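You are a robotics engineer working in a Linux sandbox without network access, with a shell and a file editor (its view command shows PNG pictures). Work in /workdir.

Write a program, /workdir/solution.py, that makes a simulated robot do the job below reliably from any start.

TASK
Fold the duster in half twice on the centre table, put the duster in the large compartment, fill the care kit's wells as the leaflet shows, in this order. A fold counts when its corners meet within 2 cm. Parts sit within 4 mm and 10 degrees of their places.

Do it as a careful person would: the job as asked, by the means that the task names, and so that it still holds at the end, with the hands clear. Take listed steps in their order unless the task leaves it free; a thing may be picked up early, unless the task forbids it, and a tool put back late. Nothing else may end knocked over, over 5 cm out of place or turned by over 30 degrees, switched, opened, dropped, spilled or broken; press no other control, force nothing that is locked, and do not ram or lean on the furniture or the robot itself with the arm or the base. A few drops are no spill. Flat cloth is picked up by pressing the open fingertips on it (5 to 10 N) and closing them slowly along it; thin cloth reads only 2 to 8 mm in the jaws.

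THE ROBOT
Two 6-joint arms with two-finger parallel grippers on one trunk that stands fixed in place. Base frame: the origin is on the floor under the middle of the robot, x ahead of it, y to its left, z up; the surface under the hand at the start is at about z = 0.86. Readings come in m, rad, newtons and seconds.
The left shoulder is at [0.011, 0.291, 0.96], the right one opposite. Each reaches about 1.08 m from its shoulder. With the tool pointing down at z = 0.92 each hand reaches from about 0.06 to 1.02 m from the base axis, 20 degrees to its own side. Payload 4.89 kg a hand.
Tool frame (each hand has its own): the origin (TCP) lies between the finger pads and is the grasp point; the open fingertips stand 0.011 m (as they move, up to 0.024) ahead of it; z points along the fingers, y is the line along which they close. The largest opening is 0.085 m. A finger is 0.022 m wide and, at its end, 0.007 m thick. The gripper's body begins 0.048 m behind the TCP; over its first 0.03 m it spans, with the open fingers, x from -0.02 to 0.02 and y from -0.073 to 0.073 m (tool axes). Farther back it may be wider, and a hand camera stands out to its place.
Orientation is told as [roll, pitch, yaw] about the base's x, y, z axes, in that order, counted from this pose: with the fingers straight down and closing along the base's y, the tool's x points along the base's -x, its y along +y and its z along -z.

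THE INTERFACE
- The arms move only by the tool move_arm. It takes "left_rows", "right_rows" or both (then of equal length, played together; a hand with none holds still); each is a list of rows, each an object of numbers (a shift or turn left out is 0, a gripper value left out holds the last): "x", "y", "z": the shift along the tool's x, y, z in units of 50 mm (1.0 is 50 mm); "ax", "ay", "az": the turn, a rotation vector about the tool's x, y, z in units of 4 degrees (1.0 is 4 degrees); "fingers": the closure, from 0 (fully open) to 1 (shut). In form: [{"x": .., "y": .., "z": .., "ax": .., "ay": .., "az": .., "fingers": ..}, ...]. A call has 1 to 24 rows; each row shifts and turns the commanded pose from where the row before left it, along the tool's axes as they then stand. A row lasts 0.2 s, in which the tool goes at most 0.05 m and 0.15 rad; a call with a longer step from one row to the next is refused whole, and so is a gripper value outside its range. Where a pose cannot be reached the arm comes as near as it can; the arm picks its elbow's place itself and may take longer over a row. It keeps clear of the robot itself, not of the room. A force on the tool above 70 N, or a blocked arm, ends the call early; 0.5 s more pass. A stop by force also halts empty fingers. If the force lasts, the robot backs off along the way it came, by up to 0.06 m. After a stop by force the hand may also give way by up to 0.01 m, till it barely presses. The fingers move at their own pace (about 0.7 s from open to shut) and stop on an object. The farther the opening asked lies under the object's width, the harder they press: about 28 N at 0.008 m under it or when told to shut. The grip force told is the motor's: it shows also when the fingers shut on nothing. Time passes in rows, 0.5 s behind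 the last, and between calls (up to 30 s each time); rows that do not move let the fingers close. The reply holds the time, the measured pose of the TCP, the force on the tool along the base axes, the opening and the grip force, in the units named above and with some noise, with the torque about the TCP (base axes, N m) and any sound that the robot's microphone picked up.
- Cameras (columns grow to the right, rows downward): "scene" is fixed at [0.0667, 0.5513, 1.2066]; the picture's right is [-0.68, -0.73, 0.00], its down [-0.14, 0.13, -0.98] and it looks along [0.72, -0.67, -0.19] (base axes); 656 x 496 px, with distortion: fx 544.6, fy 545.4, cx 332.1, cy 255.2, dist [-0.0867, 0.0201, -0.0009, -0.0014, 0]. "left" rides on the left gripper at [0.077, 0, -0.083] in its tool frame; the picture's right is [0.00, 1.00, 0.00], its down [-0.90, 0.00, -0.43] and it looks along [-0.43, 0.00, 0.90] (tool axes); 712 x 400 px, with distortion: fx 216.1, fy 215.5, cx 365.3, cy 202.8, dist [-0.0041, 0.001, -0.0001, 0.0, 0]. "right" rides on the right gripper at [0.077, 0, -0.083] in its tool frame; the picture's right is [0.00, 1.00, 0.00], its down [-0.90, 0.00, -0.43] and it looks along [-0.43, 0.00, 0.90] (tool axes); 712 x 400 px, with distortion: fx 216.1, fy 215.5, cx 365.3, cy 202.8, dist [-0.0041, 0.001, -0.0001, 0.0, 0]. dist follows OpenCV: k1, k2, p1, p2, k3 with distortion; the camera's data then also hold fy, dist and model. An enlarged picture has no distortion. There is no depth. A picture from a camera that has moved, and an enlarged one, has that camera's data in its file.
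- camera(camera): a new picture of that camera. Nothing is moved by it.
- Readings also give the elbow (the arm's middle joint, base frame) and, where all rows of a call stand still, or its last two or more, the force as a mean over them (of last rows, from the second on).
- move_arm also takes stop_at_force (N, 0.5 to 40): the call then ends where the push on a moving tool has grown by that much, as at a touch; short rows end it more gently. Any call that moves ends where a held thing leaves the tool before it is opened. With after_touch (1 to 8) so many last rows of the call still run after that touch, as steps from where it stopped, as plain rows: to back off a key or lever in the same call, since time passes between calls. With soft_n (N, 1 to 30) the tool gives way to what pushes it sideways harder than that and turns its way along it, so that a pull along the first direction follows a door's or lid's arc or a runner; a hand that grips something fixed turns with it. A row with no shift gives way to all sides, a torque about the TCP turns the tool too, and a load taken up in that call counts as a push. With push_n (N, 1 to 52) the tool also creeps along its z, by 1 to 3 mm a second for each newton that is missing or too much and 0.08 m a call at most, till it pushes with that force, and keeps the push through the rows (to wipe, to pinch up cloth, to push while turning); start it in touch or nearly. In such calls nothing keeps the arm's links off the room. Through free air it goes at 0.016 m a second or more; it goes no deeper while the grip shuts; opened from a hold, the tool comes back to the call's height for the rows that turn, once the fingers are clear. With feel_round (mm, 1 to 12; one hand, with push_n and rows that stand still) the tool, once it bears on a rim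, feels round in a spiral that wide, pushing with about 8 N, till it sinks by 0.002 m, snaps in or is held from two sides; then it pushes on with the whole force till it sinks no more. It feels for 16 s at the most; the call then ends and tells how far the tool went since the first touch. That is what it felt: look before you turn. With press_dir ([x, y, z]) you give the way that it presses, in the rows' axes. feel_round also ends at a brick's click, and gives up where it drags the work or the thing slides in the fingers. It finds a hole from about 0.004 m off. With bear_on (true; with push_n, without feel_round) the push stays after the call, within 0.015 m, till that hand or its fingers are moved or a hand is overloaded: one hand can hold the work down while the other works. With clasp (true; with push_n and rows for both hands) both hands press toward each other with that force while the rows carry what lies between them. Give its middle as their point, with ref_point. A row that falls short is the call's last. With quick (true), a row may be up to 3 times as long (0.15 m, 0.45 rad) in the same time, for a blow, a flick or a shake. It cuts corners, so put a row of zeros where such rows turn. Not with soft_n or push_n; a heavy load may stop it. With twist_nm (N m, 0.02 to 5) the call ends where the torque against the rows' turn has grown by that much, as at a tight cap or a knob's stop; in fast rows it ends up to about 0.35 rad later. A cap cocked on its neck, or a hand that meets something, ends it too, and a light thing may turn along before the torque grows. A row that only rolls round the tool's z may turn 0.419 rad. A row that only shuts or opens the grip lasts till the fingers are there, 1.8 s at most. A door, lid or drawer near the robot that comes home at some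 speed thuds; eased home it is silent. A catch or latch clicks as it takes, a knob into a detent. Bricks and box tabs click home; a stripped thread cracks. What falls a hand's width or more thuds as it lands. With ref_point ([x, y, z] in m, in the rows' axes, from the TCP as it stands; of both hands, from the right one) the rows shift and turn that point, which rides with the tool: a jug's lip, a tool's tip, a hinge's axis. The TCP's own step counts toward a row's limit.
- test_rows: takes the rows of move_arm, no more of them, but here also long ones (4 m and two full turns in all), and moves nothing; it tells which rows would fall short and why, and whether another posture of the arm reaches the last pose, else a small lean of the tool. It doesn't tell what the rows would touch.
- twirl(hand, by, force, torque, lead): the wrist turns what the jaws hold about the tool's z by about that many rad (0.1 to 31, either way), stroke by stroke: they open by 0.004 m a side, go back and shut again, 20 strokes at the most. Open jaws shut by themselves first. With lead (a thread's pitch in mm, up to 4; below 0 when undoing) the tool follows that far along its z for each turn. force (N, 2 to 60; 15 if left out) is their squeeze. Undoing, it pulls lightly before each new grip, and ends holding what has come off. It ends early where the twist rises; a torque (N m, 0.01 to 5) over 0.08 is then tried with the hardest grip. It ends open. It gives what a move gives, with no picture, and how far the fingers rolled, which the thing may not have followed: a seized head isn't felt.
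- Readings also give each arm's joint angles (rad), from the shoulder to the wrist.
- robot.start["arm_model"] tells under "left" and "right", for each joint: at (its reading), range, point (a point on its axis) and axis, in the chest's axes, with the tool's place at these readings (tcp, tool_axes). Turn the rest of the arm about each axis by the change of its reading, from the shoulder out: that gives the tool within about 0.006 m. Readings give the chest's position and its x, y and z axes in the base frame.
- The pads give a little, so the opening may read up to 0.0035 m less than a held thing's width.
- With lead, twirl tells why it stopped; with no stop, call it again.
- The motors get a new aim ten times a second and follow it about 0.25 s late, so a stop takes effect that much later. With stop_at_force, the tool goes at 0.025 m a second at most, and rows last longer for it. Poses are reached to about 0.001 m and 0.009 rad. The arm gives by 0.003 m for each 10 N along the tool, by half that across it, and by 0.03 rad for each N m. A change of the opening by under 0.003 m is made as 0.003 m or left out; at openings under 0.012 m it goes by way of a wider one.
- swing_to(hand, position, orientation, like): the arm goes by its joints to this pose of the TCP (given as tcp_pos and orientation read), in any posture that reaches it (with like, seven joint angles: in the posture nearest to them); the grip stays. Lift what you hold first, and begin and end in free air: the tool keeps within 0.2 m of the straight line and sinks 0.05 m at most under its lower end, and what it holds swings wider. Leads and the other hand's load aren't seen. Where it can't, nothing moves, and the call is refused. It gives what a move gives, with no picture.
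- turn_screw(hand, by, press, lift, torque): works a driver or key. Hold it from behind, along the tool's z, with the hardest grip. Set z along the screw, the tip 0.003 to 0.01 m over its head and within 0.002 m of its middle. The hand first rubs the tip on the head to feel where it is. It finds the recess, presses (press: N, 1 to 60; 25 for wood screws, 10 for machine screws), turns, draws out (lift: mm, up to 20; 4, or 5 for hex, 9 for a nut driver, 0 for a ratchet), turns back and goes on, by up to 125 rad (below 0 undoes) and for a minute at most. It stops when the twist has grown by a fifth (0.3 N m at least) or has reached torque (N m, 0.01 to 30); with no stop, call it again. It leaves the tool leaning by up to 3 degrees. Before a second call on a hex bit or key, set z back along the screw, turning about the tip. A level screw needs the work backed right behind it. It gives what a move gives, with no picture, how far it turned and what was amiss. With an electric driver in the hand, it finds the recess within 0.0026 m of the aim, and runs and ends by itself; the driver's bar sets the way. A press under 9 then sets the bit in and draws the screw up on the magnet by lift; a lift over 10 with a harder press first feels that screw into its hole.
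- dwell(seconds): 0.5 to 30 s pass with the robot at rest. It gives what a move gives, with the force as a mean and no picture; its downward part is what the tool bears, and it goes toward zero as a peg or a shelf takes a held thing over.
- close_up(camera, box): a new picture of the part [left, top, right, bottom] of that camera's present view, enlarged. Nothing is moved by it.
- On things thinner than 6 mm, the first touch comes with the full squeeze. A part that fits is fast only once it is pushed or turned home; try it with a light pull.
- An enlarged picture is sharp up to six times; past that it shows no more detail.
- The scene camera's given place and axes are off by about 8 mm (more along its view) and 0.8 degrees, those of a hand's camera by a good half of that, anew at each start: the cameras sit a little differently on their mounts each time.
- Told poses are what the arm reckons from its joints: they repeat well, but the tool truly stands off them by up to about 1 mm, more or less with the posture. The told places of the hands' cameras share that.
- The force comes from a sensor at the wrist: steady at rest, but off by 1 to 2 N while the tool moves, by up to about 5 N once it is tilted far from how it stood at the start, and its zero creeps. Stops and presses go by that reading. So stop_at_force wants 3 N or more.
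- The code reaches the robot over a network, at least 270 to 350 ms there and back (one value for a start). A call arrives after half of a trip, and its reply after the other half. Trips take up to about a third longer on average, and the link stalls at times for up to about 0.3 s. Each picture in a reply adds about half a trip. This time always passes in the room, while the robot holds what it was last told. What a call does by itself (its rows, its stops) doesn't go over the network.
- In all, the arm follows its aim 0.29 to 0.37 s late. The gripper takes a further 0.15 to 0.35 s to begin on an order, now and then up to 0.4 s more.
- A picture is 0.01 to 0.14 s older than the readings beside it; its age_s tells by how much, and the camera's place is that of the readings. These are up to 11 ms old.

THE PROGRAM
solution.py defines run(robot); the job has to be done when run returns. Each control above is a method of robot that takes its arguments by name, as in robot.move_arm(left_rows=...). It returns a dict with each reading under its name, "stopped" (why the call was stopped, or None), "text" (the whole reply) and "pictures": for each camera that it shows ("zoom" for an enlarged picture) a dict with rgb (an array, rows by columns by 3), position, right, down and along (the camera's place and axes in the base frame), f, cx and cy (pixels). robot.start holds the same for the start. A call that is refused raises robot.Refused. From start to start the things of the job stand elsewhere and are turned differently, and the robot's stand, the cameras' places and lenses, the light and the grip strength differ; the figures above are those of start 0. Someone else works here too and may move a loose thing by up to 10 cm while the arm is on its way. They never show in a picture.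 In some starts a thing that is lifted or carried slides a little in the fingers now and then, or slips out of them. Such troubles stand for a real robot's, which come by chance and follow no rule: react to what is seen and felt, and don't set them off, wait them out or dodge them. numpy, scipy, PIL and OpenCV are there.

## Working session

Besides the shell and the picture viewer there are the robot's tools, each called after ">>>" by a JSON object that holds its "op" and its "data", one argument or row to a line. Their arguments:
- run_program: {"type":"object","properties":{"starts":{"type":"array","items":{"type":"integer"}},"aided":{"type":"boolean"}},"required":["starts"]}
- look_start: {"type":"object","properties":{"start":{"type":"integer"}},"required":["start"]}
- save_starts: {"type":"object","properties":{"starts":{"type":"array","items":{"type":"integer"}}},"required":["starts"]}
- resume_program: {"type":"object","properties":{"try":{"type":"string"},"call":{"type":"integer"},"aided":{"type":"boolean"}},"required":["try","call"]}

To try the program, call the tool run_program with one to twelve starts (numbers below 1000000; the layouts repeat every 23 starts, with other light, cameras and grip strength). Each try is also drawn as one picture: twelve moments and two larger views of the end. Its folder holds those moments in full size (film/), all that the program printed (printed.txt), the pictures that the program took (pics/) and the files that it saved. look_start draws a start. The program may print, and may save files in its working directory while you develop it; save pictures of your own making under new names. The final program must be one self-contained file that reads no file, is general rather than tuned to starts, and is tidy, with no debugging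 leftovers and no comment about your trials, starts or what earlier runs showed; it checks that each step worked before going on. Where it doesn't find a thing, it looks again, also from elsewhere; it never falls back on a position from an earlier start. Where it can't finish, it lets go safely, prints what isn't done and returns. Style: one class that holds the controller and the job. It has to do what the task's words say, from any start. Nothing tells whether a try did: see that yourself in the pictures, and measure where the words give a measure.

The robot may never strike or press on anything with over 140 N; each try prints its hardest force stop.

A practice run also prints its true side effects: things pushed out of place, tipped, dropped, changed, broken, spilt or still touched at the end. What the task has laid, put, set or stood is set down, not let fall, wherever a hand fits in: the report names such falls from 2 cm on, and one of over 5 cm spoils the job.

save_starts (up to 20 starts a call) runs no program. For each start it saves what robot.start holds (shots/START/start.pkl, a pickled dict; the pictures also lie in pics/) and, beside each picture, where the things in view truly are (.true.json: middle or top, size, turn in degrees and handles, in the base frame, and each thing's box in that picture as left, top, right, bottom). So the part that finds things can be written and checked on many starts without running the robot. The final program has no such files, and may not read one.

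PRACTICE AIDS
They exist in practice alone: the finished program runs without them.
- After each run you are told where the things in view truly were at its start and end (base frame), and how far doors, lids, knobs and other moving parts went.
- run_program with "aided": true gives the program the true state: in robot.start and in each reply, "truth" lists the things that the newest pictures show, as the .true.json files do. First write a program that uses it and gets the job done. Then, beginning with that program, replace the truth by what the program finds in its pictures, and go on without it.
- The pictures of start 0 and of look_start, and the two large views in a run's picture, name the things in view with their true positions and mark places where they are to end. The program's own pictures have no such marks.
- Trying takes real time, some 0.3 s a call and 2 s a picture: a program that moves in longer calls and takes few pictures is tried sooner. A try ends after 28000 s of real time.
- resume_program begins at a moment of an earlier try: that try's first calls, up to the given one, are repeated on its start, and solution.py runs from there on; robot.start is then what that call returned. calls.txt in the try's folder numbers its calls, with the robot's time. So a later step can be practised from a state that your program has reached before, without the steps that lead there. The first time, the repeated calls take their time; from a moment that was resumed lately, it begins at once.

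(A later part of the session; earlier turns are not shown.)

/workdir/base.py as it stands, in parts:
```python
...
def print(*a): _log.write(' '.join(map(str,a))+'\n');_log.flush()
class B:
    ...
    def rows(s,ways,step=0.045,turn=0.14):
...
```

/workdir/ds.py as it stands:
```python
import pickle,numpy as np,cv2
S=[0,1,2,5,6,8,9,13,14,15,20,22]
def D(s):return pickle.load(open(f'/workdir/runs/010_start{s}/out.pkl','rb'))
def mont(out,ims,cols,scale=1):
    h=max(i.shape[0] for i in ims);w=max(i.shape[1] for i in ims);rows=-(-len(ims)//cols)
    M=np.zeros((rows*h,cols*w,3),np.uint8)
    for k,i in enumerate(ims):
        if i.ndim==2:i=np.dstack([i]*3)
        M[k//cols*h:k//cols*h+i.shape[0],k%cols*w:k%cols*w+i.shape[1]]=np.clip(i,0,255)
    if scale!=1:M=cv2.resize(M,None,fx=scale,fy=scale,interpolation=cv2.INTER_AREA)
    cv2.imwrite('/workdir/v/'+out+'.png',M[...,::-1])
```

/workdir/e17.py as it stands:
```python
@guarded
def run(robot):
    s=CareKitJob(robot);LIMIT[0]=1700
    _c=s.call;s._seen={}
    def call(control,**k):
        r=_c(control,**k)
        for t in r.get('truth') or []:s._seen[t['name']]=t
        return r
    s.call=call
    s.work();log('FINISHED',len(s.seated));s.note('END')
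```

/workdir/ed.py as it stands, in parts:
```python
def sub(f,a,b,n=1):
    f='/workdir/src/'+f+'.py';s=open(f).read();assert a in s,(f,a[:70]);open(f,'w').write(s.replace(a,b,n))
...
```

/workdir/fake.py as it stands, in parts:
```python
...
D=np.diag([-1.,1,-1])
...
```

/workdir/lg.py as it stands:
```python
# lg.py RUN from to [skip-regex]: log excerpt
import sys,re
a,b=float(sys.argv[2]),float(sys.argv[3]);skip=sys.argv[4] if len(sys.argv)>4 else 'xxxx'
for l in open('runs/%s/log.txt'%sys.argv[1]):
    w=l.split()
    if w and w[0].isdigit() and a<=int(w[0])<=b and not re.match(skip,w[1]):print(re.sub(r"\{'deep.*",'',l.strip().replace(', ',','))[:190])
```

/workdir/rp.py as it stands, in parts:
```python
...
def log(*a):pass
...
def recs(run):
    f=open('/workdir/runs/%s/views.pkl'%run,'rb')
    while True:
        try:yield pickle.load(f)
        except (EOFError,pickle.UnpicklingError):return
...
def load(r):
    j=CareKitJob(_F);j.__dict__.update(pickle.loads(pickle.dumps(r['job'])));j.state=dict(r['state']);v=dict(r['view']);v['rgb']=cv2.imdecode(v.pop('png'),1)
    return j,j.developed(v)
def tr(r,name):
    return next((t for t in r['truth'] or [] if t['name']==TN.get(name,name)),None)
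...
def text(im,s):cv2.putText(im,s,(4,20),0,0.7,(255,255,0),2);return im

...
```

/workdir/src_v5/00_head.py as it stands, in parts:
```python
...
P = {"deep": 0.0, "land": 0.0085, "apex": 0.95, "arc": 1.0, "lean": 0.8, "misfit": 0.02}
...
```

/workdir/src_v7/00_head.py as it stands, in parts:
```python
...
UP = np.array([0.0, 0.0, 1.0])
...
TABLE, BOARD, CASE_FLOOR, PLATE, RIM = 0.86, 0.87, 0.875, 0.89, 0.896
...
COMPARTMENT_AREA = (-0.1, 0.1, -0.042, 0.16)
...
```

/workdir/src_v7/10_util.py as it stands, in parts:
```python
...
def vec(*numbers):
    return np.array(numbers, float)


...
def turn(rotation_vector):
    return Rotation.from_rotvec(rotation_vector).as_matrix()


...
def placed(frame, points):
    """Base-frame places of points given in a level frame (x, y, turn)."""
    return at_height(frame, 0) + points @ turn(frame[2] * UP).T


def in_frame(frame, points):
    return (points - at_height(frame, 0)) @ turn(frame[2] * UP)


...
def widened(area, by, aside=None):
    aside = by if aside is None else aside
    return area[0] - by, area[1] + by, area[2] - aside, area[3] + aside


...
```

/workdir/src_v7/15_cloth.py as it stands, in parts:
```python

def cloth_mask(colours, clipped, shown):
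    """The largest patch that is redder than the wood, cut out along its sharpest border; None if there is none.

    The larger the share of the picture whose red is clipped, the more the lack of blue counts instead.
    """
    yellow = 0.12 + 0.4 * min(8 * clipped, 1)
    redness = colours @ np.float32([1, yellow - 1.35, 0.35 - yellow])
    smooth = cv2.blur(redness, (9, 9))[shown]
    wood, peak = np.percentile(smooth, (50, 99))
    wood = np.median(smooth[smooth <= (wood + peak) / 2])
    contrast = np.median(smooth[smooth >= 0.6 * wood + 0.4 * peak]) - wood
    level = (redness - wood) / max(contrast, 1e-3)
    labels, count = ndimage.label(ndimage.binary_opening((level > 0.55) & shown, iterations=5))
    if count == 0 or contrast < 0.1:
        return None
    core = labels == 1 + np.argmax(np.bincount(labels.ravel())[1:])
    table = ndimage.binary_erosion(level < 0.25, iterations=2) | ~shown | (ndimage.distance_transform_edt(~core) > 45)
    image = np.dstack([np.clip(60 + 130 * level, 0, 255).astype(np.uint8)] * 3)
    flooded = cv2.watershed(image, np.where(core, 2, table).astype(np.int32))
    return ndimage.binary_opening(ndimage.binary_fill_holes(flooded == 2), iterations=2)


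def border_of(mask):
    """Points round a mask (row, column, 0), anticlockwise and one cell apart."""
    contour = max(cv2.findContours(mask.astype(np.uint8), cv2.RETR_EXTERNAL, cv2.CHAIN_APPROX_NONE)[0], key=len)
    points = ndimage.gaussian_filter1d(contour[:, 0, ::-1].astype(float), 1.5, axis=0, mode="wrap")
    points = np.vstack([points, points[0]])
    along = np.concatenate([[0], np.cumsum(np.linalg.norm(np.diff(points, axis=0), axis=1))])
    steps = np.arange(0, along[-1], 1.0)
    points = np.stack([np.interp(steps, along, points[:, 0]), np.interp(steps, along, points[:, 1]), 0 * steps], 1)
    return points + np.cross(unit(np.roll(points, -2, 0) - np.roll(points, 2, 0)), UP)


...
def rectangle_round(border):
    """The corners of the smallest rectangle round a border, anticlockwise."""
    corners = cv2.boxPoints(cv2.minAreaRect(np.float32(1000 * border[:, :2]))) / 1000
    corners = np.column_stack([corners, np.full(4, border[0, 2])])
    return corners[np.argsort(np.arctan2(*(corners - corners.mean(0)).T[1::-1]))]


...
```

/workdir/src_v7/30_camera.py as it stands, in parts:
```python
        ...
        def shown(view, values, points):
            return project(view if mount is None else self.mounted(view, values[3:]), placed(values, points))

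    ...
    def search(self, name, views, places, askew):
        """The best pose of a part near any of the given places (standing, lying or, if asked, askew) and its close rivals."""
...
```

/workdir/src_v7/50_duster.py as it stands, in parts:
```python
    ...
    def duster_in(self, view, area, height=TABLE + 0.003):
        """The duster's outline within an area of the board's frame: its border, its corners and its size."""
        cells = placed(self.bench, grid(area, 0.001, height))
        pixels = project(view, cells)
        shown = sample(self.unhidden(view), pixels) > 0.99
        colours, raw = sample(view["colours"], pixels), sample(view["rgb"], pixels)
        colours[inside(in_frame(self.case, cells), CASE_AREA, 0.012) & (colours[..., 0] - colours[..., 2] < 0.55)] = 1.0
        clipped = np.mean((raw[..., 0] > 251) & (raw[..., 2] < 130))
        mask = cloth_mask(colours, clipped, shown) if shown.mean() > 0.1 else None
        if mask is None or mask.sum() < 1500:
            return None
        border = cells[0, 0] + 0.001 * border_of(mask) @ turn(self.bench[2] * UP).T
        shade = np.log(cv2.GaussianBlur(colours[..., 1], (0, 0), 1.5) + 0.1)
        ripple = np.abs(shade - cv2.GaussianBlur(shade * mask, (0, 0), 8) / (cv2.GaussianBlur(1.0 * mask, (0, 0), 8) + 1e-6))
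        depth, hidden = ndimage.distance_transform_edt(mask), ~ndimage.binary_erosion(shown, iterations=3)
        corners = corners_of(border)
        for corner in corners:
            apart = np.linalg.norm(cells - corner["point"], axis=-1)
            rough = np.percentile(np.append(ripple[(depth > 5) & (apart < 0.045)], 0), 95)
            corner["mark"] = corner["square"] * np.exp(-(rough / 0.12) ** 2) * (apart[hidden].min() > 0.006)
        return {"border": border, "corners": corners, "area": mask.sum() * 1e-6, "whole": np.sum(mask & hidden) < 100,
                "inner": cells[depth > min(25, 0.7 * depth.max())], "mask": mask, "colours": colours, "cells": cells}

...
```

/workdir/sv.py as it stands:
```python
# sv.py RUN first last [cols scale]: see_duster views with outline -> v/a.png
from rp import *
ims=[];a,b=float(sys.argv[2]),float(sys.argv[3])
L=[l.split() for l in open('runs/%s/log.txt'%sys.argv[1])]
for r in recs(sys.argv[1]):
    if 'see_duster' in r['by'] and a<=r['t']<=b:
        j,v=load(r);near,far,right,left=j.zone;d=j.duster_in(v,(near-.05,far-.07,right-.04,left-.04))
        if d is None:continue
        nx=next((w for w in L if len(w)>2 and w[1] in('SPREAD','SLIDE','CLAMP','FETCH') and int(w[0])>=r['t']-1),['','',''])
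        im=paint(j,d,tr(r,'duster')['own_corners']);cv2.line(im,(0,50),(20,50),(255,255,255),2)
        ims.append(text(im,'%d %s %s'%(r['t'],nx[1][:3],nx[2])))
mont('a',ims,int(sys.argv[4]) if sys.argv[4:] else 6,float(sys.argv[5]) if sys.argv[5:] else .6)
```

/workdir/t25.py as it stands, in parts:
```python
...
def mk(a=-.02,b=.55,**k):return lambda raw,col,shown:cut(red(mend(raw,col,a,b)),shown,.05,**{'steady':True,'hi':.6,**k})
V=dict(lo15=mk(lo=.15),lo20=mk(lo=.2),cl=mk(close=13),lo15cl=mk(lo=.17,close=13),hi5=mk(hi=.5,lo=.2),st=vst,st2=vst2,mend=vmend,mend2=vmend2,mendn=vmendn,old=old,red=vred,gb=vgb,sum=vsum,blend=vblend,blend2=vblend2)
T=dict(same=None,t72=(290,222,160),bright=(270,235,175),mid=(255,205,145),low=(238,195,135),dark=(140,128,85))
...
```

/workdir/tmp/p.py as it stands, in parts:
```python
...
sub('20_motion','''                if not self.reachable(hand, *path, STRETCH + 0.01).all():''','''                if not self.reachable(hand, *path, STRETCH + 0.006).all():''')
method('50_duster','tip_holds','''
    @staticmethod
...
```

```bash
cd /workdir; cat t26.py; sed -i "s/hi5=mk(hi=.5,lo=.2)/hi5=mk(hi=.5,lo=.17)/" t25.py; python3 t25.py hi5 ; python3 t26.py hi5 t72 12 h
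```

```text
# show worst cases of a variant: t26.py variant condition
import sys;A=sys.argv[1:];sys.argv=sys.argv[:1]
from t25 import *
USE,R=pickle.load(open('tmp/seg.pkl','rb'));k=USE.index(A[0]);c=list(T).index(A[1]);lim=float(A[2]) if A[2:] else 12
bad=[r for r in R if r[3][k][c]>lim and r[4] in A[3]];from collections import Counter;print(len(bad),Counter(r[2] for r in bad),Counter(r[2] for r in R));ims=[]
for r in bad[::max(len(bad)//12,1)][:12]:
    d=next(d for d in pickle.load(open('tmp/cloth/%s.pkl'%r[0],'rb')) if d['t']==r[1] and d['kind']==r[2]);ref=vred(*prep(d,np.ones(3)),d['shown'])
    w=d['shown']&~ndimage.binary_dilation(ref,iterations=6);w[:d['edge']+5]=0;wood=np.median(d['raw'][w],0)
    raw,col=prep(d,np.ones(3) if T[A[1]] is None else np.array(T[A[1]])/wood);m=V[A[0]](raw,col,d['shown']);im=raw.astype(np.uint8).copy()
    if m is not None:im[m^ndimage.binary_erosion(m,iterations=2)]=(0,0,255)
    g=np.dstack([np.clip(red(mend(raw,col))*400+50,0,255).astype(np.uint8)]*3)
    ims+=[text(cv2.resize(im,(330,320)),r[0][-2:]+' %d'%r[1]),cv2.resize(g,(330,320))]
mont('a',ims,8,.7)
214 share >5mm / >12mm ['same', 't72', 'bright', 'mid', 'low', 'dark']
f 79 hi5       0/  0   34/  9   25/  5    8/  0    0/  0    0/  0
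t 57 hi5       0/  0   37/  5   25/  2   25/  0    2/  0    0/  0
h 78 hi5       9/  6   79/ 59   72/ 45   45/ 26   10/  6    9/  6
46 Counter({'see_duster': 46}) Counter({'see_duster': 157, 'trailing_side': 57})
```

View /workdir/v/a.png

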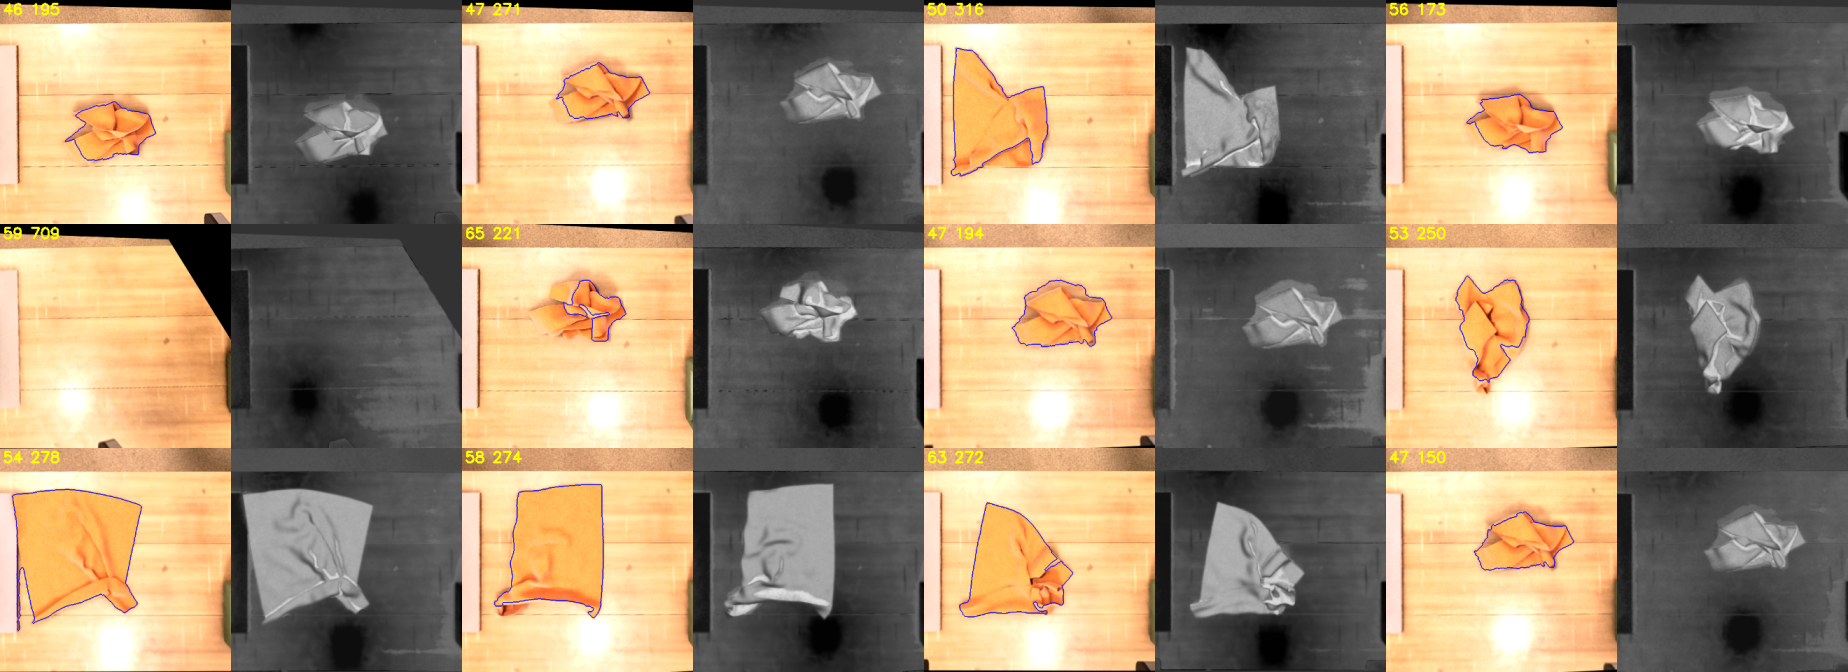

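```bash
cd /workdir; cat > tmp/a.py <<'E'
from ed import *
s=open('src/15_cloth.py').read()
a=s.index('def cloth_mask');b=s.index('def border_of')
new='''def redness_of(colours, raw):
    """How red each pixel is; where the picture's red is clipped, it is told from how far the green exceeds the blue."""
    red, green, blue = cv2.split(colours)
    clipped = np.clip((cv2.GaussianBlur(np.float32(raw[..., 0]), (0, 0), 1) - 246) / 6, 0, 1)
    red = red + clipped * np.maximum(0.98 * green * (green / np.maximum(blue, 0.05)) ** 0.55 - red, 0)
    return red - 1.23 * green + 0.23 * blue


def cloth_mask(redness, shown):
    """The largest patch that is redder than the wood, cut out along its sharpest border; None if there is none."""
    smooth = cv2.blur(redness, (9, 9))[shown]
    wood = np.median(np.append(smooth[smooth < 0.17], 0.06))
    level = (redness - wood) / (np.median(np.append(smooth[smooth > wood + 0.11], wood + 0.2)) - wood)
    labels, count = ndimage.label(ndimage.binary_opening((level > 0.55) & shown, iterations=5))
    if count == 0:
        return None
    core = labels == 1 + np.argmax(np.bincount(labels.ravel())[1:])
    table = ndimage.binary_erosion(level < 0.2, iterations=2) | ~shown | (ndimage.distance_transform_edt(~core) > 45)
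    image = np.dstack([np.clip(60 + 130 * level, 0, 255).astype(np.uint8)] * 3)
    flooded = cv2.watershed(image, np.where(core, 2, table).astype(np.int32))
    return ndimage.binary_opening(ndimage.binary_fill_holes(flooded == 2), iterations=2)


'''
open('src/15_cloth.py','w').write(s[:a]+new+s[b:])
sub('50_duster','''        clipped = np.mean((raw[..., 0] > 251) & (raw[..., 2] < 130))
        mask = cloth_mask(colours, clipped, shown) if shown.mean() > 0.1 else None''','''        mask = cloth_mask(redness_of(colours, raw), shown) if shown.mean() > 0.1 else None''')
E
PYTHONPATH=.:$PYTHONPATH python3 tmp/a.py; ./mk.sh e17.py; cat rp.py | head -40; python3 sv.py 029_start72 0 1800 8 .45
```

```text
# replay of dumped views
import sys,time,pickle,glob
sys.path.insert(0,'/workdir')
def log(*a):pass
exec(''.join(open(f).read() for f in sorted(glob.glob('/workdir/src/[0-8]*.py'))))
from ds import mont
import fake
TN=dict(zip(PARTS,['fret oil bottle','polish bottle','guitar slide','dusting brush','lube stick','bridge pin tube','wax pot','pick tin']))
CareKitJob.err=CareKitJob.note=CareKitJob.cloth_err=lambda *a:''
def recs(run):
    f=open('/workdir/runs/%s/views.pkl'%run,'rb')
    while True:
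        try:yield pickle.load(f)
        except (EOFError,pickle.UnpicklingError):return
_F=fake.Fake(0)
def load(r):
    j=CareKitJob(_F);j.__dict__.update(pickle.loads(pickle.dumps(r['job'])));j.state=dict(r['state']);v=dict(r['view']);v['rgb']=cv2.imdecode(v.pop('png'),1)
    return j,j.developed(v)
def tr(r,name):
    return next((t for t in r['truth'] or [] if t['name']==TN.get(name,name)),None)
def draw(j,n,v,p,im,col=(255,0,255)):
    for c,pts,pix,nn,sh in j.outlines(n,v,p['foot'][None],p['axis'][None],16):
        for q,w in zip(pix[0],sh[0]):
            if w>0 and np.abs(q).max()<2000:cv2.circle(im,tuple(np.round(q).astype(int).tolist()),2,col,-1)
    return im
def text(im,s):cv2.putText(im,s,(4,20),0,0.7,(255,255,0),2);return im

def paint(j,d,truth=None,hold=None):
    c=d['cells'];im=np.clip(d['colours']*170,0,255).astype(np.uint8).copy();o=c[0,0];R=turn(j.bench[2]*UP)
    px=lambda p:tuple(np.round(((vec(*p)-o)@R)[1::-1]*1000).astype(int).tolist())
    for p in d['border'][::3]:cv2.circle(im,px(p),0,(0,0,255),-1)
    for k in d['corners']:
        cv2.circle(im,px(k['point']),4,(0,0,0),1);cv2.putText(im,'%d'%(k['mark']*100),np.add(px(k['point']),(5,-5)).tolist(),0,0.55,(0,0,0),2)
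    for i,p in enumerate(truth or []):cv2.drawMarker(im,px(p),(0,160,0),0,12,2)
    if hold is not None:cv2.line(im,px(hold['points'][0]),px(hold['points'][1]),(255,0,255) if hold['inward'] is None else (0,120,255),2)
    return im
```

View /workdir/v/a.png

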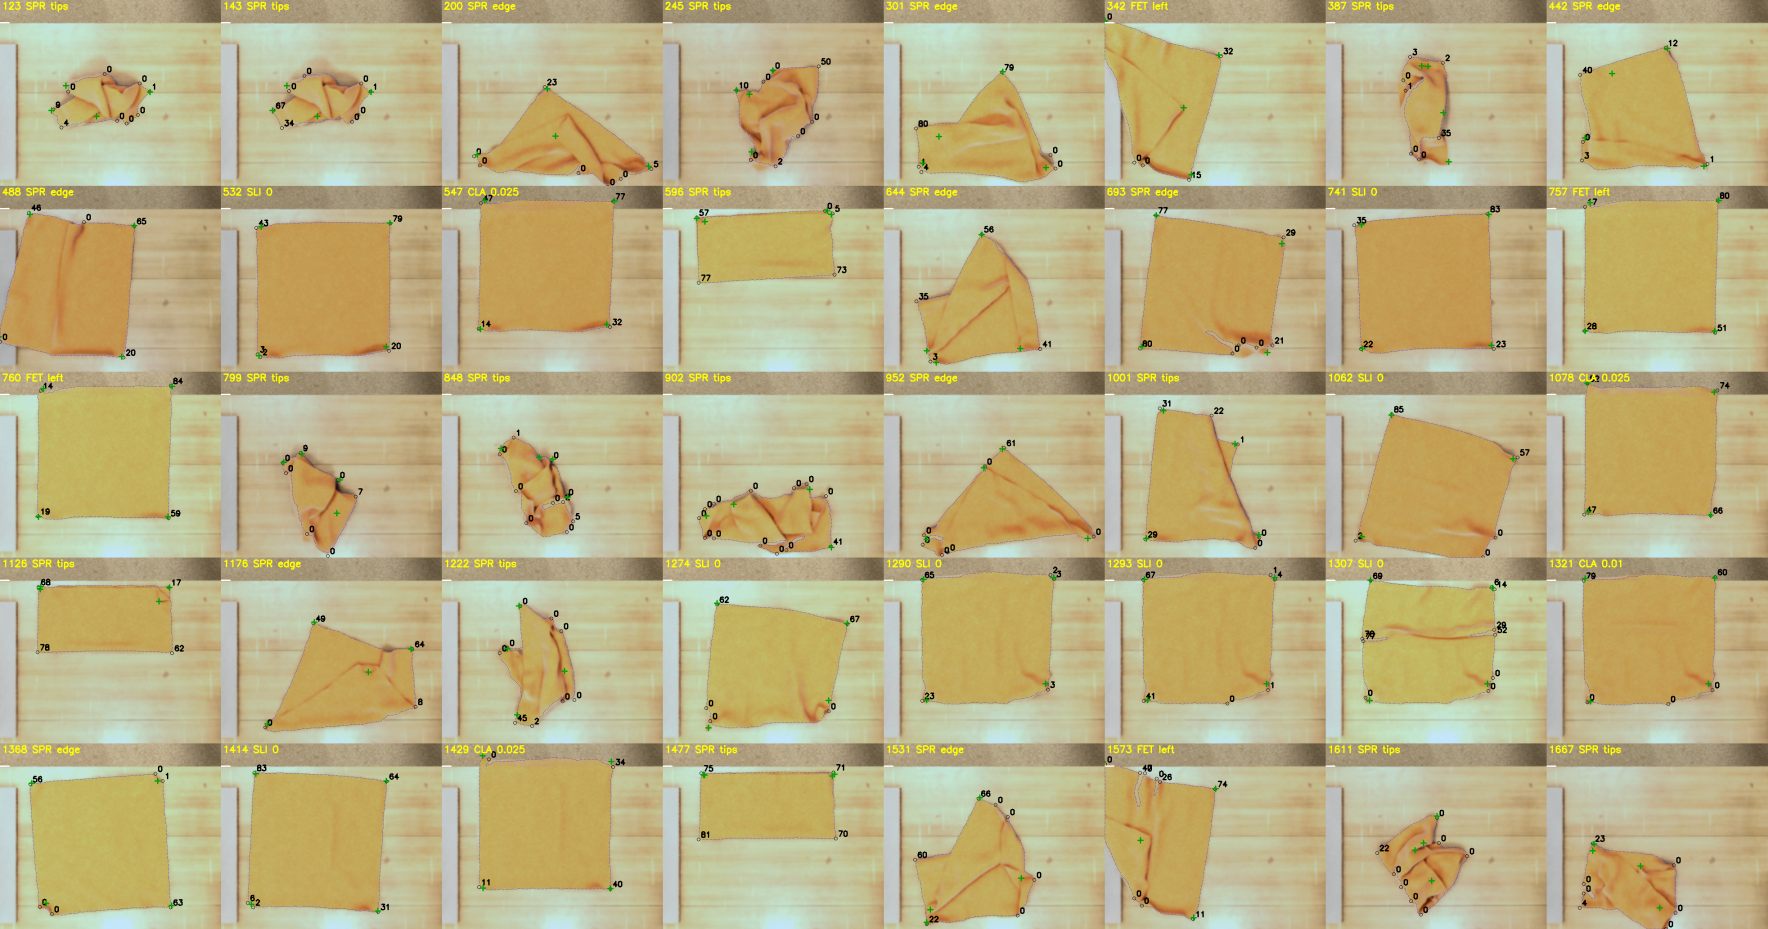

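```bash
cd /workdir; python3 lg.py 029_start72 1060 1130; python3 sv.py 029_start72 1070 1130 2 1.4; python3 lg.py 029_start74 0 900 | grep -E "clamped|down|free|SEEN [12]|STOWED|END|trailing" | cut -c1-170
```

```text
1062 SEEN 0 0.96 0.92 (374,305,1) (316,40,18) (46,106,13) (143,376,23) | tips (-102,-362,286) (154,200,378) w [85.1,85.1] 0/0
1062 side 0 9.0 -3.5 true-seen [[[4,2,13]],[[17,-13,23]]]
1062 SLIDE 0 0.287 [-103.8,-33.5]
1079 SLID 0.94 (268,324,1) (261,52,13) (-25,50,-3) (-5,332,23) | tips (-102,-362,286) (154,199,378) w [85.1,85.1] 0/0
1079 juts 8.0 [-15.8,-18.9] [44.6,338.3]
1079 CLAMP 0.025 (1,-1) [0.93,0.86]
1088 under 0.95 (268,324,1) (261,52,13) (-14,52,23) (13,321,28) | tips (19,58,23) (21,324,22) w [62.4,62.4] 0/0
1091 clamped 0.95 (268,324,1) (259,51,13) (-25,54,19) (10,310,7) | tips (-4,58,3) (-4,324,3) w [2.0,2.8] 6/7
1107 out 0.93 (16,336,10) (17,50,1) (279,53,53) (286,309,16) | tips (280,58,28) (281,324,27) w [2.0,2.5] 5/6
1110 apex 0.57 (16,336,10) (17,50,1) (163,55,142) (169,308,106) | tips (163,58,116) (164,323,118) w [2.0,2.5] 5/6
1110 trailing 7.0 -0.337 [13.2,12.1] true-seen [[[4,6,1]],[[4,-2,10]]]
1115 down 0.5 (16,336,9) (15,51,1) (17,54,29) (48,308,8) | tips (35,58,11) (36,324,13) w [2.0,2.5] 5/5
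1121 free 0.51 (16,336,9) (14,50,1) (20,49,20) (47,313,16) | tips (15,58,79) (17,324,82) w [14.0,14.3] 0/0
1121 FOLDED
1127 SEEN 1 0.53 0.51 (16,336,9) (14,50,1) (20,49,20) (47,313,16) | tips (-103,-361,286) (155,200,378) w [85.1,85.1] 0/0
1127 sizes [154.9,341.7]
1127 SPREAD tips False 0.049 0.024 (1,-1) c2:16 c3:115 span 236 [[31.3,61.0],[150.9,264.5]]
267 clamped 0.97 (-11,38,9) (280,49,8) (276,336,16) (-6,330,6) | tips (-3,51,4) (-4,318,4) w [1.7,1.7] 31/32
286 trailing 2.9 -1.9 [4.7,-2.6] true-seen [[[2,8,12]],[[3,1,1]]]
292 down 0.52 (21,42,18) (6,47,11) (0,338,1) (18,335,14) | tips (28,55,12) (20,323,12) w [1.7,1.7] 32/31
297 free 0.53 (15,41,10) (6,47,12) (-1,338,1) (13,335,5) | tips (8,55,81) (1,323,81) w [13.7,13.7] 0/0
303 SEEN 1 0.53 0.53 (15,41,10) (6,47,12) (-1,338,1) (13,335,5) | tips (-101,-363,286) (154,200,377) w [85.3,85.3] 0/0
336 clamped 0.51 (268,58,10) (262,50,12) (-23,52,19) (-22,67,18) | tips (-3,57,4) (-4,181,4) w [2.3,3.6] 31/9
355 trailing 5.1 3.2 [25.2,15.9] true-seen [[[3,1,1],[5,9,3]],[]]
360 down 0.25 (29,47,1) (27,55,1) (32,55,31) (34,70,31) | tips (49,60,14) (41,185,13) w [2.3,2.7] 31/7
366 free 0.25 (29,47,1) (27,55,1) (22,54,4) (23,66,9) | tips (31,57,83) (21,187,82) w [14.5,14.1] 0/0
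371 SEEN 2 0.27 0.25 (29,47,1) (27,55,1) (22,54,4) (23,66,9) | tips (-101,-364,286) (154,200,377) w [85.3,85.3] 0/0
405 clamped 0.26 (-15,48,15) (-18,54,18) (-23,55,23) (-21,67,23) | tips (-2,55,7) (-3,183,6) w [4.0,4.0] 31/31
423 down 0.24 (173,-234,43) (171,-227,48) (169,-227,54) (170,-215,53) | tips (182,-226,31) (182,-98,31) w [3.6,4.0] 32/31
428 STOWED 0.27 (158,-234,16) (156,-229,16) (151,-227,17) (155,-218,23) | tips (170,-229,104) (170,-95,103) w [13.7,14.1] 0/0
```

View /workdir/v/a.png

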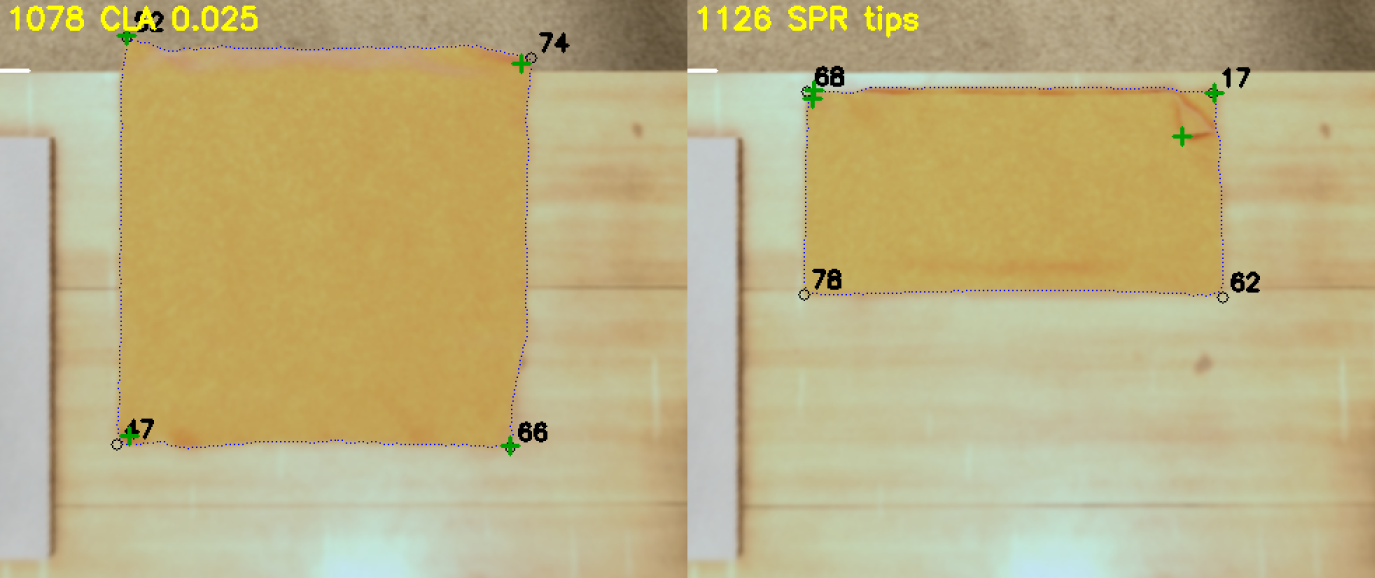

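```bash
cd /workdir; cat > t27.py <<'E'
# fold quality vs. what the program can see
from rp import *
import re,itertools,multiprocessing as mp
def gapof(C,folds):
    C=np.array(C);D=np.linalg.norm(C[:,None]-C,axis=-1)
    if folds==2:return D.max()
    return min(max(D[0,1],D[2,3]),max(D[0,3],D[1,2]))
def one(run):
    out=[];L=open('runs/%s/log.txt'%run).read().split('\n')
    for r in recs(run):
        f=r['job'].get('folds',0)
        if f and ('see_duster' in r['by'] or 'lies_stowed' in r['by']) and 'look_for_case' not in r['by'] and 'bring_over_edge' not in r['by']:
            j,v=load(r);near,far,right,left=j.zone;t=tr(r,'duster')
            if 'lies_stowed' in r['by']:
                middle = placed(j.case, vec(0, (COMPARTMENT_AREA[2] + COMPARTMENT_AREA[3]) / 2, CASE_FLOOR));x, y, _ = in_frame(j.bench, middle)
                d=j.duster_in(v,widened((x, x, y, y), 0.15), CASE_FLOOR + 0.008);kind='stowed'
            else:d=j.duster_in(v,(near-.05,far,right-.04,left));kind='f%d'%f
            if d is None or t is None:continue
            w=[re.search(r'w \[(.*?)\]',l).group(1) for l in L if ' clamped ' in l and int(l.split()[0])<r['t']][-1:]
            out.append(dict(run=run,t=r['t'],kind=kind,gap=gapof(t['own_corners'],f),w=w,C=np.array(t['own_corners']),d={k:d[k] for k in('border','mask','colours','corners')},o=d['cells'][0,0],yaw=j.bench[2]))
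    return out
if __name__=='__main__':
    runs=sorted(p.split('/')[1] for p in glob.glob('runs/0[23][0-9]_start*/views.pkl') if p.split('/')[1][:3]>='026')
    with mp.Pool(2) as P:R=sum(P.map(one,runs),[])
    pickle.dump(R,open('tmp/folds.pkl','wb'));print(len(R))
    for k in('f1','f2','stowed'):
        g=np.array([r['gap'] for r in R if r['kind']==k])*1000;print(k,len(g),np.percentile(g,(10,50,75,90,100)).round())
    for r in R:
        if r['gap']>.017:print(r['run'],int(r['t']),r['kind'],int(r['gap']*1000),r['w'])
E
time python3 t27.py; python3 - <<'E'
import pickle,numpy as np
R=pickle.load(open('/workdir/tmp/folds.pkl','rb'))
print(sorted((r['w'][0],int(r['gap']*1000)) for r in R if r['kind']=='f1' and r['w']))
E
```

```text
73
f1 26 [ 5. 10. 13. 18. 39.]
f2 24 [ 9. 12. 15. 20. 24.]
stowed 23 [ 9. 12. 14. 16. 21.]
028_start54 808 f1 21 ['2.9, 10.4']
028_start54 877 f2 23 ['3.6, 2.3']
028_start54 940 stowed 21 ['5.2, 4.4']
028_start63 500 f2 21 ['3.2, 2.9']
029_start69 425 f2 17 ['3.2, 2.3']
029_start72 596 f1 20 ['2.5, 2.0']
029_start72 1126 f1 39 ['2.0, 2.8']
029_start74 370 f2 21 ['2.3, 3.6']
029_start74 441 stowed 17 ['4.0, 4.0']
[('1.6, 1.9', 11), ('1.7, 1.7', 14), ('1.8, 2.1', 4), ('1.9, 1.6', 9), ('1.9, 1.9', 9), ('2.0, 1.5', 15), ('2.0, 1.6', 3), ('2.0, 1.6', 8), ('2.0, 2.0', 4), ('2.0, 2.0', 4), ('2.0, 2.0', 6), ('2.0, 2.0', 10), ('2.0, 2.0', 10), ('2.0, 2.8', 39), ('2.1, 1.6', 9), ('2.1, 1.7', 12), ('2.1, 2.1', 6), ('2.1, 2.1', 7), ('2.5, 1.5', 4), ('2.5, 2.0', 7), ('2.5, 2.0', 20), ('2.5, 2.1', 15), ('2.7, 2.0', 9), ('2.9, 10.4', 21), ('2.9, 2.1', 9), ('3.2, 2.0', 12)]
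real	0m5.842s
user	0m7.806s
sys	0m1.839s
```

```bash
cd /workdir; python3 - <<'E'
import pickle,numpy as np
R=pickle.load(open('/workdir/tmp/folds.pkl','rb'))
for k in('f1','f2','stowed'):
  print(k)
  for r in R:
    if r['kind']==k:
        C=r['C']*1000
        if k=='f1':
            C=C[np.argsort(C[:,1])];o=[]
            for P in(C[:2],C[2:]):
                P=P[np.argsort(P[:,2])];o.append((P[1]-P[0]).round().astype(int).tolist()+[int(P[0,2]-860)])
            print(r['run'][2:3],r['run'][9:],o,int(r['gap']*1000),end=' | ')
        else:
            C=C[np.argsort(C[:,2])];print(r['run'][2:3],r['run'][9:],str((C[1:]-C[0]).round().astype(int).tolist()).replace(' ',''),int(r['gap']*1000))
E
python3 -c "
import pickle;from rp import *
r=list(recs('029_start74'))[-1];print(tr(r,'duster'))"
```

```text
f1
8 47 [[0, 0, 2, 1], [5, -3, 7, 1]] 9 | 8 49 [[0, 1, 2, 1], [6, -3, 7, 1]] 9 | 8 51 [[2, 1, 11, 1], [12, 0, 4, 1]] 12 | 8 52 [[-2, 2, 3, 1], [3, -2, 3, 4]] 4 | 8 53 [[1, 13, 9, 1], [8, 2, 0, 3]] 15 | 8 54 [[0, -3, 12, 6], [-1, -11, 18, 1]] 21 | 8 58 [[8, 2, 5, 1], [7, -2, 5, 2]] 9 | 8 61 [[0, 4, 3, 4], [0, 0, 3, 1]] 4 | 8 62 [[1, -4, 1, 5], [2, -3, 2, 6]] 4 | 8 63 [[1, 0, 2, 7], [-13, 6, 7, 9]] 15 | 8 64 [[0, 0, 2, 1], [3, 0, 10, 1]] 10 | 8 67 [[2, 2, 2, 1], [-3, -2, 1, 10]] 3 | 9 47 [[8, -2, 10, 1], [-2, -7, 7, 1]] 12 | 9 54 [[1, -3, 3, 1], [2, -5, 3, 1]] 6 | 9 66 [[0, 4, 3, 1], [8, 0, 5, 1]] 9 | 9 69 [[1, 0, 5, 1], [-3, -5, 2, 2]] 6 | 9 70 [[-2, -3, 2, 1], [2, -1, 9, 1]] 9 | 9 71 [[-7, -1, 4, 9], [-2, -6, 3, 3]] 8 | 9 72 [[7, 18, 6, 12], [8, 9, 8, 1]] 20 | 9 72 [[6, -1, 19, 1], [31, -23, 7, 9]] 39 | 9 72 [[1, 2, 7, 11], [-4, 5, 0, 6]] 7 | 9 73 [[0, -2, 1, 1], [6, -7, 5, 1]] 10 | 9 74 [[-9, 6, 2, 10], [14, -3, 4, 1]] 14 | 9 75 [[-7, 0, 3, 6], [1, -3, 2, 1]] 7 | 9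 76 [[1, 4, 2, 4], [1, -1, 2, 6]] 4 | 9 77 [[9, 0, 7, 1], [2, -2, 6, 1]] 11 | f2
8 47 [[-2,5,3],[4,2,3],[0,10,9]] 13
8 49 [[-1,1,1],[-1,1,3],[2,5,9]] 10
8 49 [[-1,1,1],[-1,1,3],[2,6,9]] 11
8 51 [[-6,10,2],[-6,2,2],[-7,12,7]] 15
8 52 [[0,2,6],[2,2,8],[3,5,11]] 12
8 53 [[15,-3,3],[4,-2,5],[1,6,6]] 16
8 54 [[1,6,7],[3,4,7],[10,5,21]] 23
8 58 [[-2,-2,3],[-1,-4,5],[1,0,11]] 11
8 61 [[-3,7,1],[-5,-1,1],[-7,-1,5]] 9
8 62 [[3,2,3],[2,4,11],[-1,2,11]] 11
8 63 [[-1,3,1],[8,14,14],[7,2,20]] 21
8 64 [[-1,4,1],[-6,2,2],[-6,5,10]] 12
8 67 [[-1,-1,5],[-1,2,10],[0,1,12]] 12
9 47 [[-5,6,2],[3,2,2],[1,3,9]] 9
9 54 [[3,3,3],[1,0,4],[5,2,8]] 9
9 66 [[-1,4,2],[0,3,4],[1,13,7]] 14
9 69 [[0,4,4],[-3,11,13],[2,1,14]] 17
9 70 [[3,3,2],[-1,5,3],[2,6,14]] 15
9 71 [[2,4,2],[0,3,2],[5,2,8]] 9
9 73 [[-5,6,1],[2,3,1],[-2,12,8]] 14
9 74 [[-2,8,0],[-7,7,3],[-6,19,8]] 21
9 75 [[2,3,2],[-4,5,4],[1,6,6]] 8
9 76 [[0,-1,2],[-1,1,7],[1,2,9]] 9
9 77 [[0,-1,2],[-1,0,3],[0,1,8]] 8
stowed
8 47 [[2,3,3],[-1,5,4],[5,7,11]] 13
8 49 [[-1,3,2],[-1,3,4],[5,7,10]] 13
8 51 [[-9,7,2],[-6,3,2],[-3,8,7]] 11
8 52 [[-1,2,6],[2,3,8],[7,4,11]] 13
8 53 [[11,-5,2],[9,-2,5],[9,2,6]] 12
8 54 [[5,2,5],[8,4,7],[14,3,16]] 21
8 58 [[-1,0,3],[0,-2,4],[4,1,11]] 11
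8 61 [[-2,6,1],[-1,0,2],[-2,0,6]] 7
8 62 [[1,2,4],[8,3,11],[2,3,12]] 13
8 63 [[1,2,4],[8,10,10],[9,2,14]] 16
8 64 [[1,3,2],[5,1,2],[6,2,10]] 11
8 67 [[-1,1,4],[1,4,9],[4,2,11]] 11
9 47 [[2,2,3],[-3,4,4],[5,3,10]] 11
9 54 [[1,2,2],[0,0,3],[5,1,7]] 8
9 66 [[-2,3,1],[1,3,3],[5,9,7]] 12
9 69 [[0,3,3],[6,0,7],[-1,5,7]] 9
9 70 [[3,3,2],[0,4,4],[4,5,13]] 14
9 71 [[0,3,2],[-2,4,4],[5,2,8]] 9
9 73 [[-2,6,1],[2,3,1],[4,9,7]] 12
9 74 [[-2,5,0],[-7,7,1],[-3,16,7]] 17
9 75 [[1,1,2],[-2,3,5],[7,3,7]] 10
9 76 [[0,1,2],[0,3,7],[4,0,10]] 10
9 77 [[0,0,2],[3,1,3],[5,2,8]] 9
{'name': 'duster', 'centre': [0.776, -0.155, 0.879], 'corners': [[0.708, -0.076, 0.882], [0.709, -0.231, 0.876], [0.853, -0.225, 0.888], [0.852, -0.078, 0.88]], 'top_z': 0.893, 'own_corners': [[0.709, -0.231, 0.876], [0.706, -0.227, 0.876], [0.702, -0.224, 0.877], [0.706, -0.215, 0.883]], 'lies_open': 0.27}
```

```bash
cd /workdir; cat > t28.py <<'E'
from rp import *
R=pickle.load(open('tmp/folds.pkl','rb'));ims=[];rows=[]
def rough(r):
    d=r['d'];mask=d['mask'];shade=np.log(cv2.GaussianBlur(d['colours'][...,1],(0,0),1.5)+.1)
    ripple=np.abs(shade-cv2.GaussianBlur(shade*mask,(0,0),8)/(cv2.GaussianBlur(1.*mask,(0,0),8)+1e-6));depth=ndimage.distance_transform_edt(mask)
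    box=rectangle_round(d['border']);px=lambda P:(P-r['o'])@turn(r['yaw']*UP)*1000
    I,J=np.indices(mask.shape);o=[]
    for c in px(box):
        ap=np.hypot(I-c[0],J-c[1]);o.append([np.percentile(np.append(ripple[(depth>lo)&(ap<55)],0),97) for lo in(5,12,18)])
    return np.max(o,0),ripple*mask,shade,px
for r in sorted(R,key=lambda r:-r['gap']):
    q,rip,shade,px=rough(r);rows.append((r['kind'],int(r['gap']*1000),(q*100).round().astype(int).tolist()))
    if len(ims)<14:
        m=r['d']['mask'];im=np.dstack([np.clip((shade-np.median(shade[m]))*500+150,0,255).astype(np.uint8)]*3).copy()
        c=px(r['C'][:1])[0] if r['kind']!='f1' else px(r['C'])[np.argmax([np.sort(np.linalg.norm(r['C']-p,axis=1))[1] for p in r['C']])]
        im=cv2.copyMakeBorder(im,80,80,80,80,0);i,j=int(c[0])+80,int(c[1])+80;im=cv2.resize(im[i-70:i+70,j-70:j+70],(280,280))
        for p in px(r['C']):cv2.circle(im,(int((p[1]+80-j+70)*2),int((p[0]+80-i+70)*2)),3,(255,0,0),1)
        ims.append(text(im,'%s %s %d'%(r['run'][9:],r['kind'],r['gap']*1000)))
for k in('f1','f2'):print(k,[(g,q) for kk,g,q in rows if kk==k])
mont('a',ims,7,.9)
E
python3 t28.py
```

```text
f1 [(39, [14, 14, 8]), (21, [5, 3, 3]), (20, [8, 3, 2]), (15, [3, 3, 3]), (15, [8, 4, 3]), (14, [8, 4, 4]), (12, [16, 18, 20]), (12, [5, 3, 3]), (11, [6, 4, 5]), (10, [7, 5, 5]), (10, [4, 3, 3]), (9, [5, 3, 4]), (9, [7, 5, 4]), (9, [6, 4, 4]), (9, [3, 3, 2]), (9, [6, 4, 4]), (8, [5, 4, 4]), (7, [3, 3, 3]), (7, [4, 3, 2]), (6, [3, 2, 3]), (6, [2, 2, 2]), (4, [3, 3, 3]), (4, [4, 2, 3]), (4, [4, 3, 3]), (4, [3, 3, 3]), (3, [2, 2, 2])]
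f2 [(23, [8, 4, 3]), (21, [7, 5, 3]), (21, [5, 4, 3]), (17, [3, 3, 3]), (16, [6, 5, 4]), (15, [4, 3, 3]), (15, [3, 3, 3]), (14, [5, 4, 3]), (14, [5, 3, 3]), (13, [5, 3, 3]), (12, [4, 3, 3]), (12, [5, 3, 3]), (12, [2, 3, 2]), (11, [4, 3, 3]), (11, [3, 3, 3]), (11, [3, 3, 3]), (10, [3, 4, 4]), (9, [3, 3, 3]), (9, [3, 3, 4]), (9, [3, 3, 3]), (9, [5, 4, 3]), (9, [4, 3, 3]), (8, [3, 3, 3]), (8, [4, 3, 3])]
```

View /workdir/v/a.png

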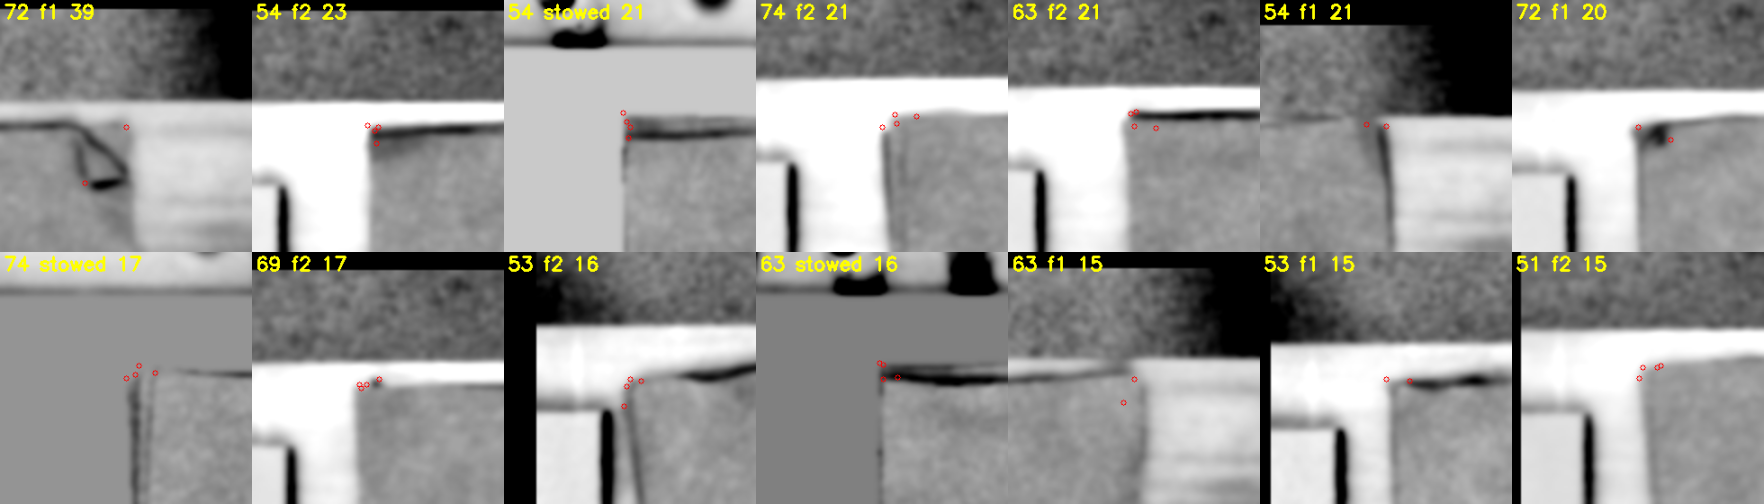

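```bash
cd /workdir; cat > tmp/b.py <<'E'
from rp import *
R=pickle.load(open('tmp/folds.pkl','rb'));rows=[]
for r in sorted(R,key=lambda r:-r['gap']):
    d=r['d'];mask=d['mask'];shade=np.log(cv2.GaussianBlur(d['colours'][...,1],(0,0),1.5)+.1)
    ripple=np.abs(shade-cv2.GaussianBlur(shade*mask,(0,0),8)/(cv2.GaussianBlur(1.*mask,(0,0),8)+1e-6));depth=ndimage.distance_transform_edt(mask)
    box=rectangle_round(d['border']);px=lambda P:(P-r['o'])@turn(r['yaw']*UP)*1000
    I,J=np.indices(mask.shape);n=[int(np.sum((ripple>.08)&(depth>14)&(np.hypot(I-c[0],J-c[1])<60))) for c in px(box)]
    if max(n):print(r['run'],r['kind'],int(r['gap']*1000),n)
E
PYTHONPATH=.:$PYTHONPATH python3 tmp/b.py; python3 lg.py 029_start77 0 260 | cut -c1-200 | tail -25
```

```text
029_start72 f1 39 [0, 0, 0, 41]
028_start63 stowed 16 [33, 0, 0, 0]
029_start47 f1 12 [147, 0, 0, 0]
028_start53 stowed 12 [18, 0, 0, 0]
105 STOP stopped in row 10 (right hand): the held thing left the tool; the commanded pose is now the measured one [] [(0.747,-1.06),(0.527,0.2)]
105 TROUBLE the arm was stopped: stopped in row 10 (right hand): the held thing left the tool; the commanded pose is now the measured one
114 spot 0.668 [0.78,-0.172,0.0]
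123 sits fret oil 2 0.024 0.022 [-0.278,-1.071,-0.0]
123 sits polish 2 0.013 0.011 [0.673,-0.233,0.0]
123 sits slide 2 0.103 0.133 [-0.337,0.993,-0.0]
123 sits brush 2 0.056 0.052 [0.2,1.8,0.0]
123 sits lube stick 2 0.13 0.325 [0.012,-0.468,0.0]
123 sits pin tube 2 0.0 0.0 [0.19,-0.461,-0.0]
123 sits wax pot 2 0.051 0.101 [0.658,-0.936,0.0]
123 sits pick tin 2 0.0 0.0 [0.0,1.5,0.0]
136 search polish 5 [0.0,0.54] err [1.4,-0.0,0.9] tilt 0/1
136 search pin tube 5 [0.0,0.757] err [0.9,-0.7,0.6] tilt 0/1
136 search pick tin 5 [0.0,0.62] err [-0.1,-2.6,-1.0] tilt 90/95
136 search brush 5 [0.0,0.513] err [0.3,-1.5,-4.0] tilt 0/1
136 search fret oil 5 [0.0,0.55,0.409] err [-1.1,6.2,-0.9] tilt 90/93
136 search slide 5 [0.0,0.577] err [0.2,-2.5,2.8] tilt 0/3
136 search lube stick 5 [0.0,0.725] err [0.7,-1.2,-0.3] tilt 0/2
136 search wax pot 5 [0.0,0.697] err [-0.3,-1.0,2.7] tilt 0/1
165 inspected fret oil 0.55 0.805 err [0.5,-1.1,0.8] tilt 90/89
185 inspected fret oil 0.409 0.771 err [0.6,-0.8,0.6] tilt 90/89
192 approach polish False 0.179 lean 0.785 True 0.602 0.004 err [5.5,0.5,0.0] tilt 0/0
195 approach polish False 0.179 lean 0.785 True 0.602 0.0 err [5.6,0.4,0.0] tilt 0/0
228 lower [-0.193,-0.456,-0.339] [0.1,0.3,3.4]
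238 approach fret oil False 0.646 lean 0.785 True 0.811 0.001 err [0.4,-0.1,0.0] tilt 90/90
```

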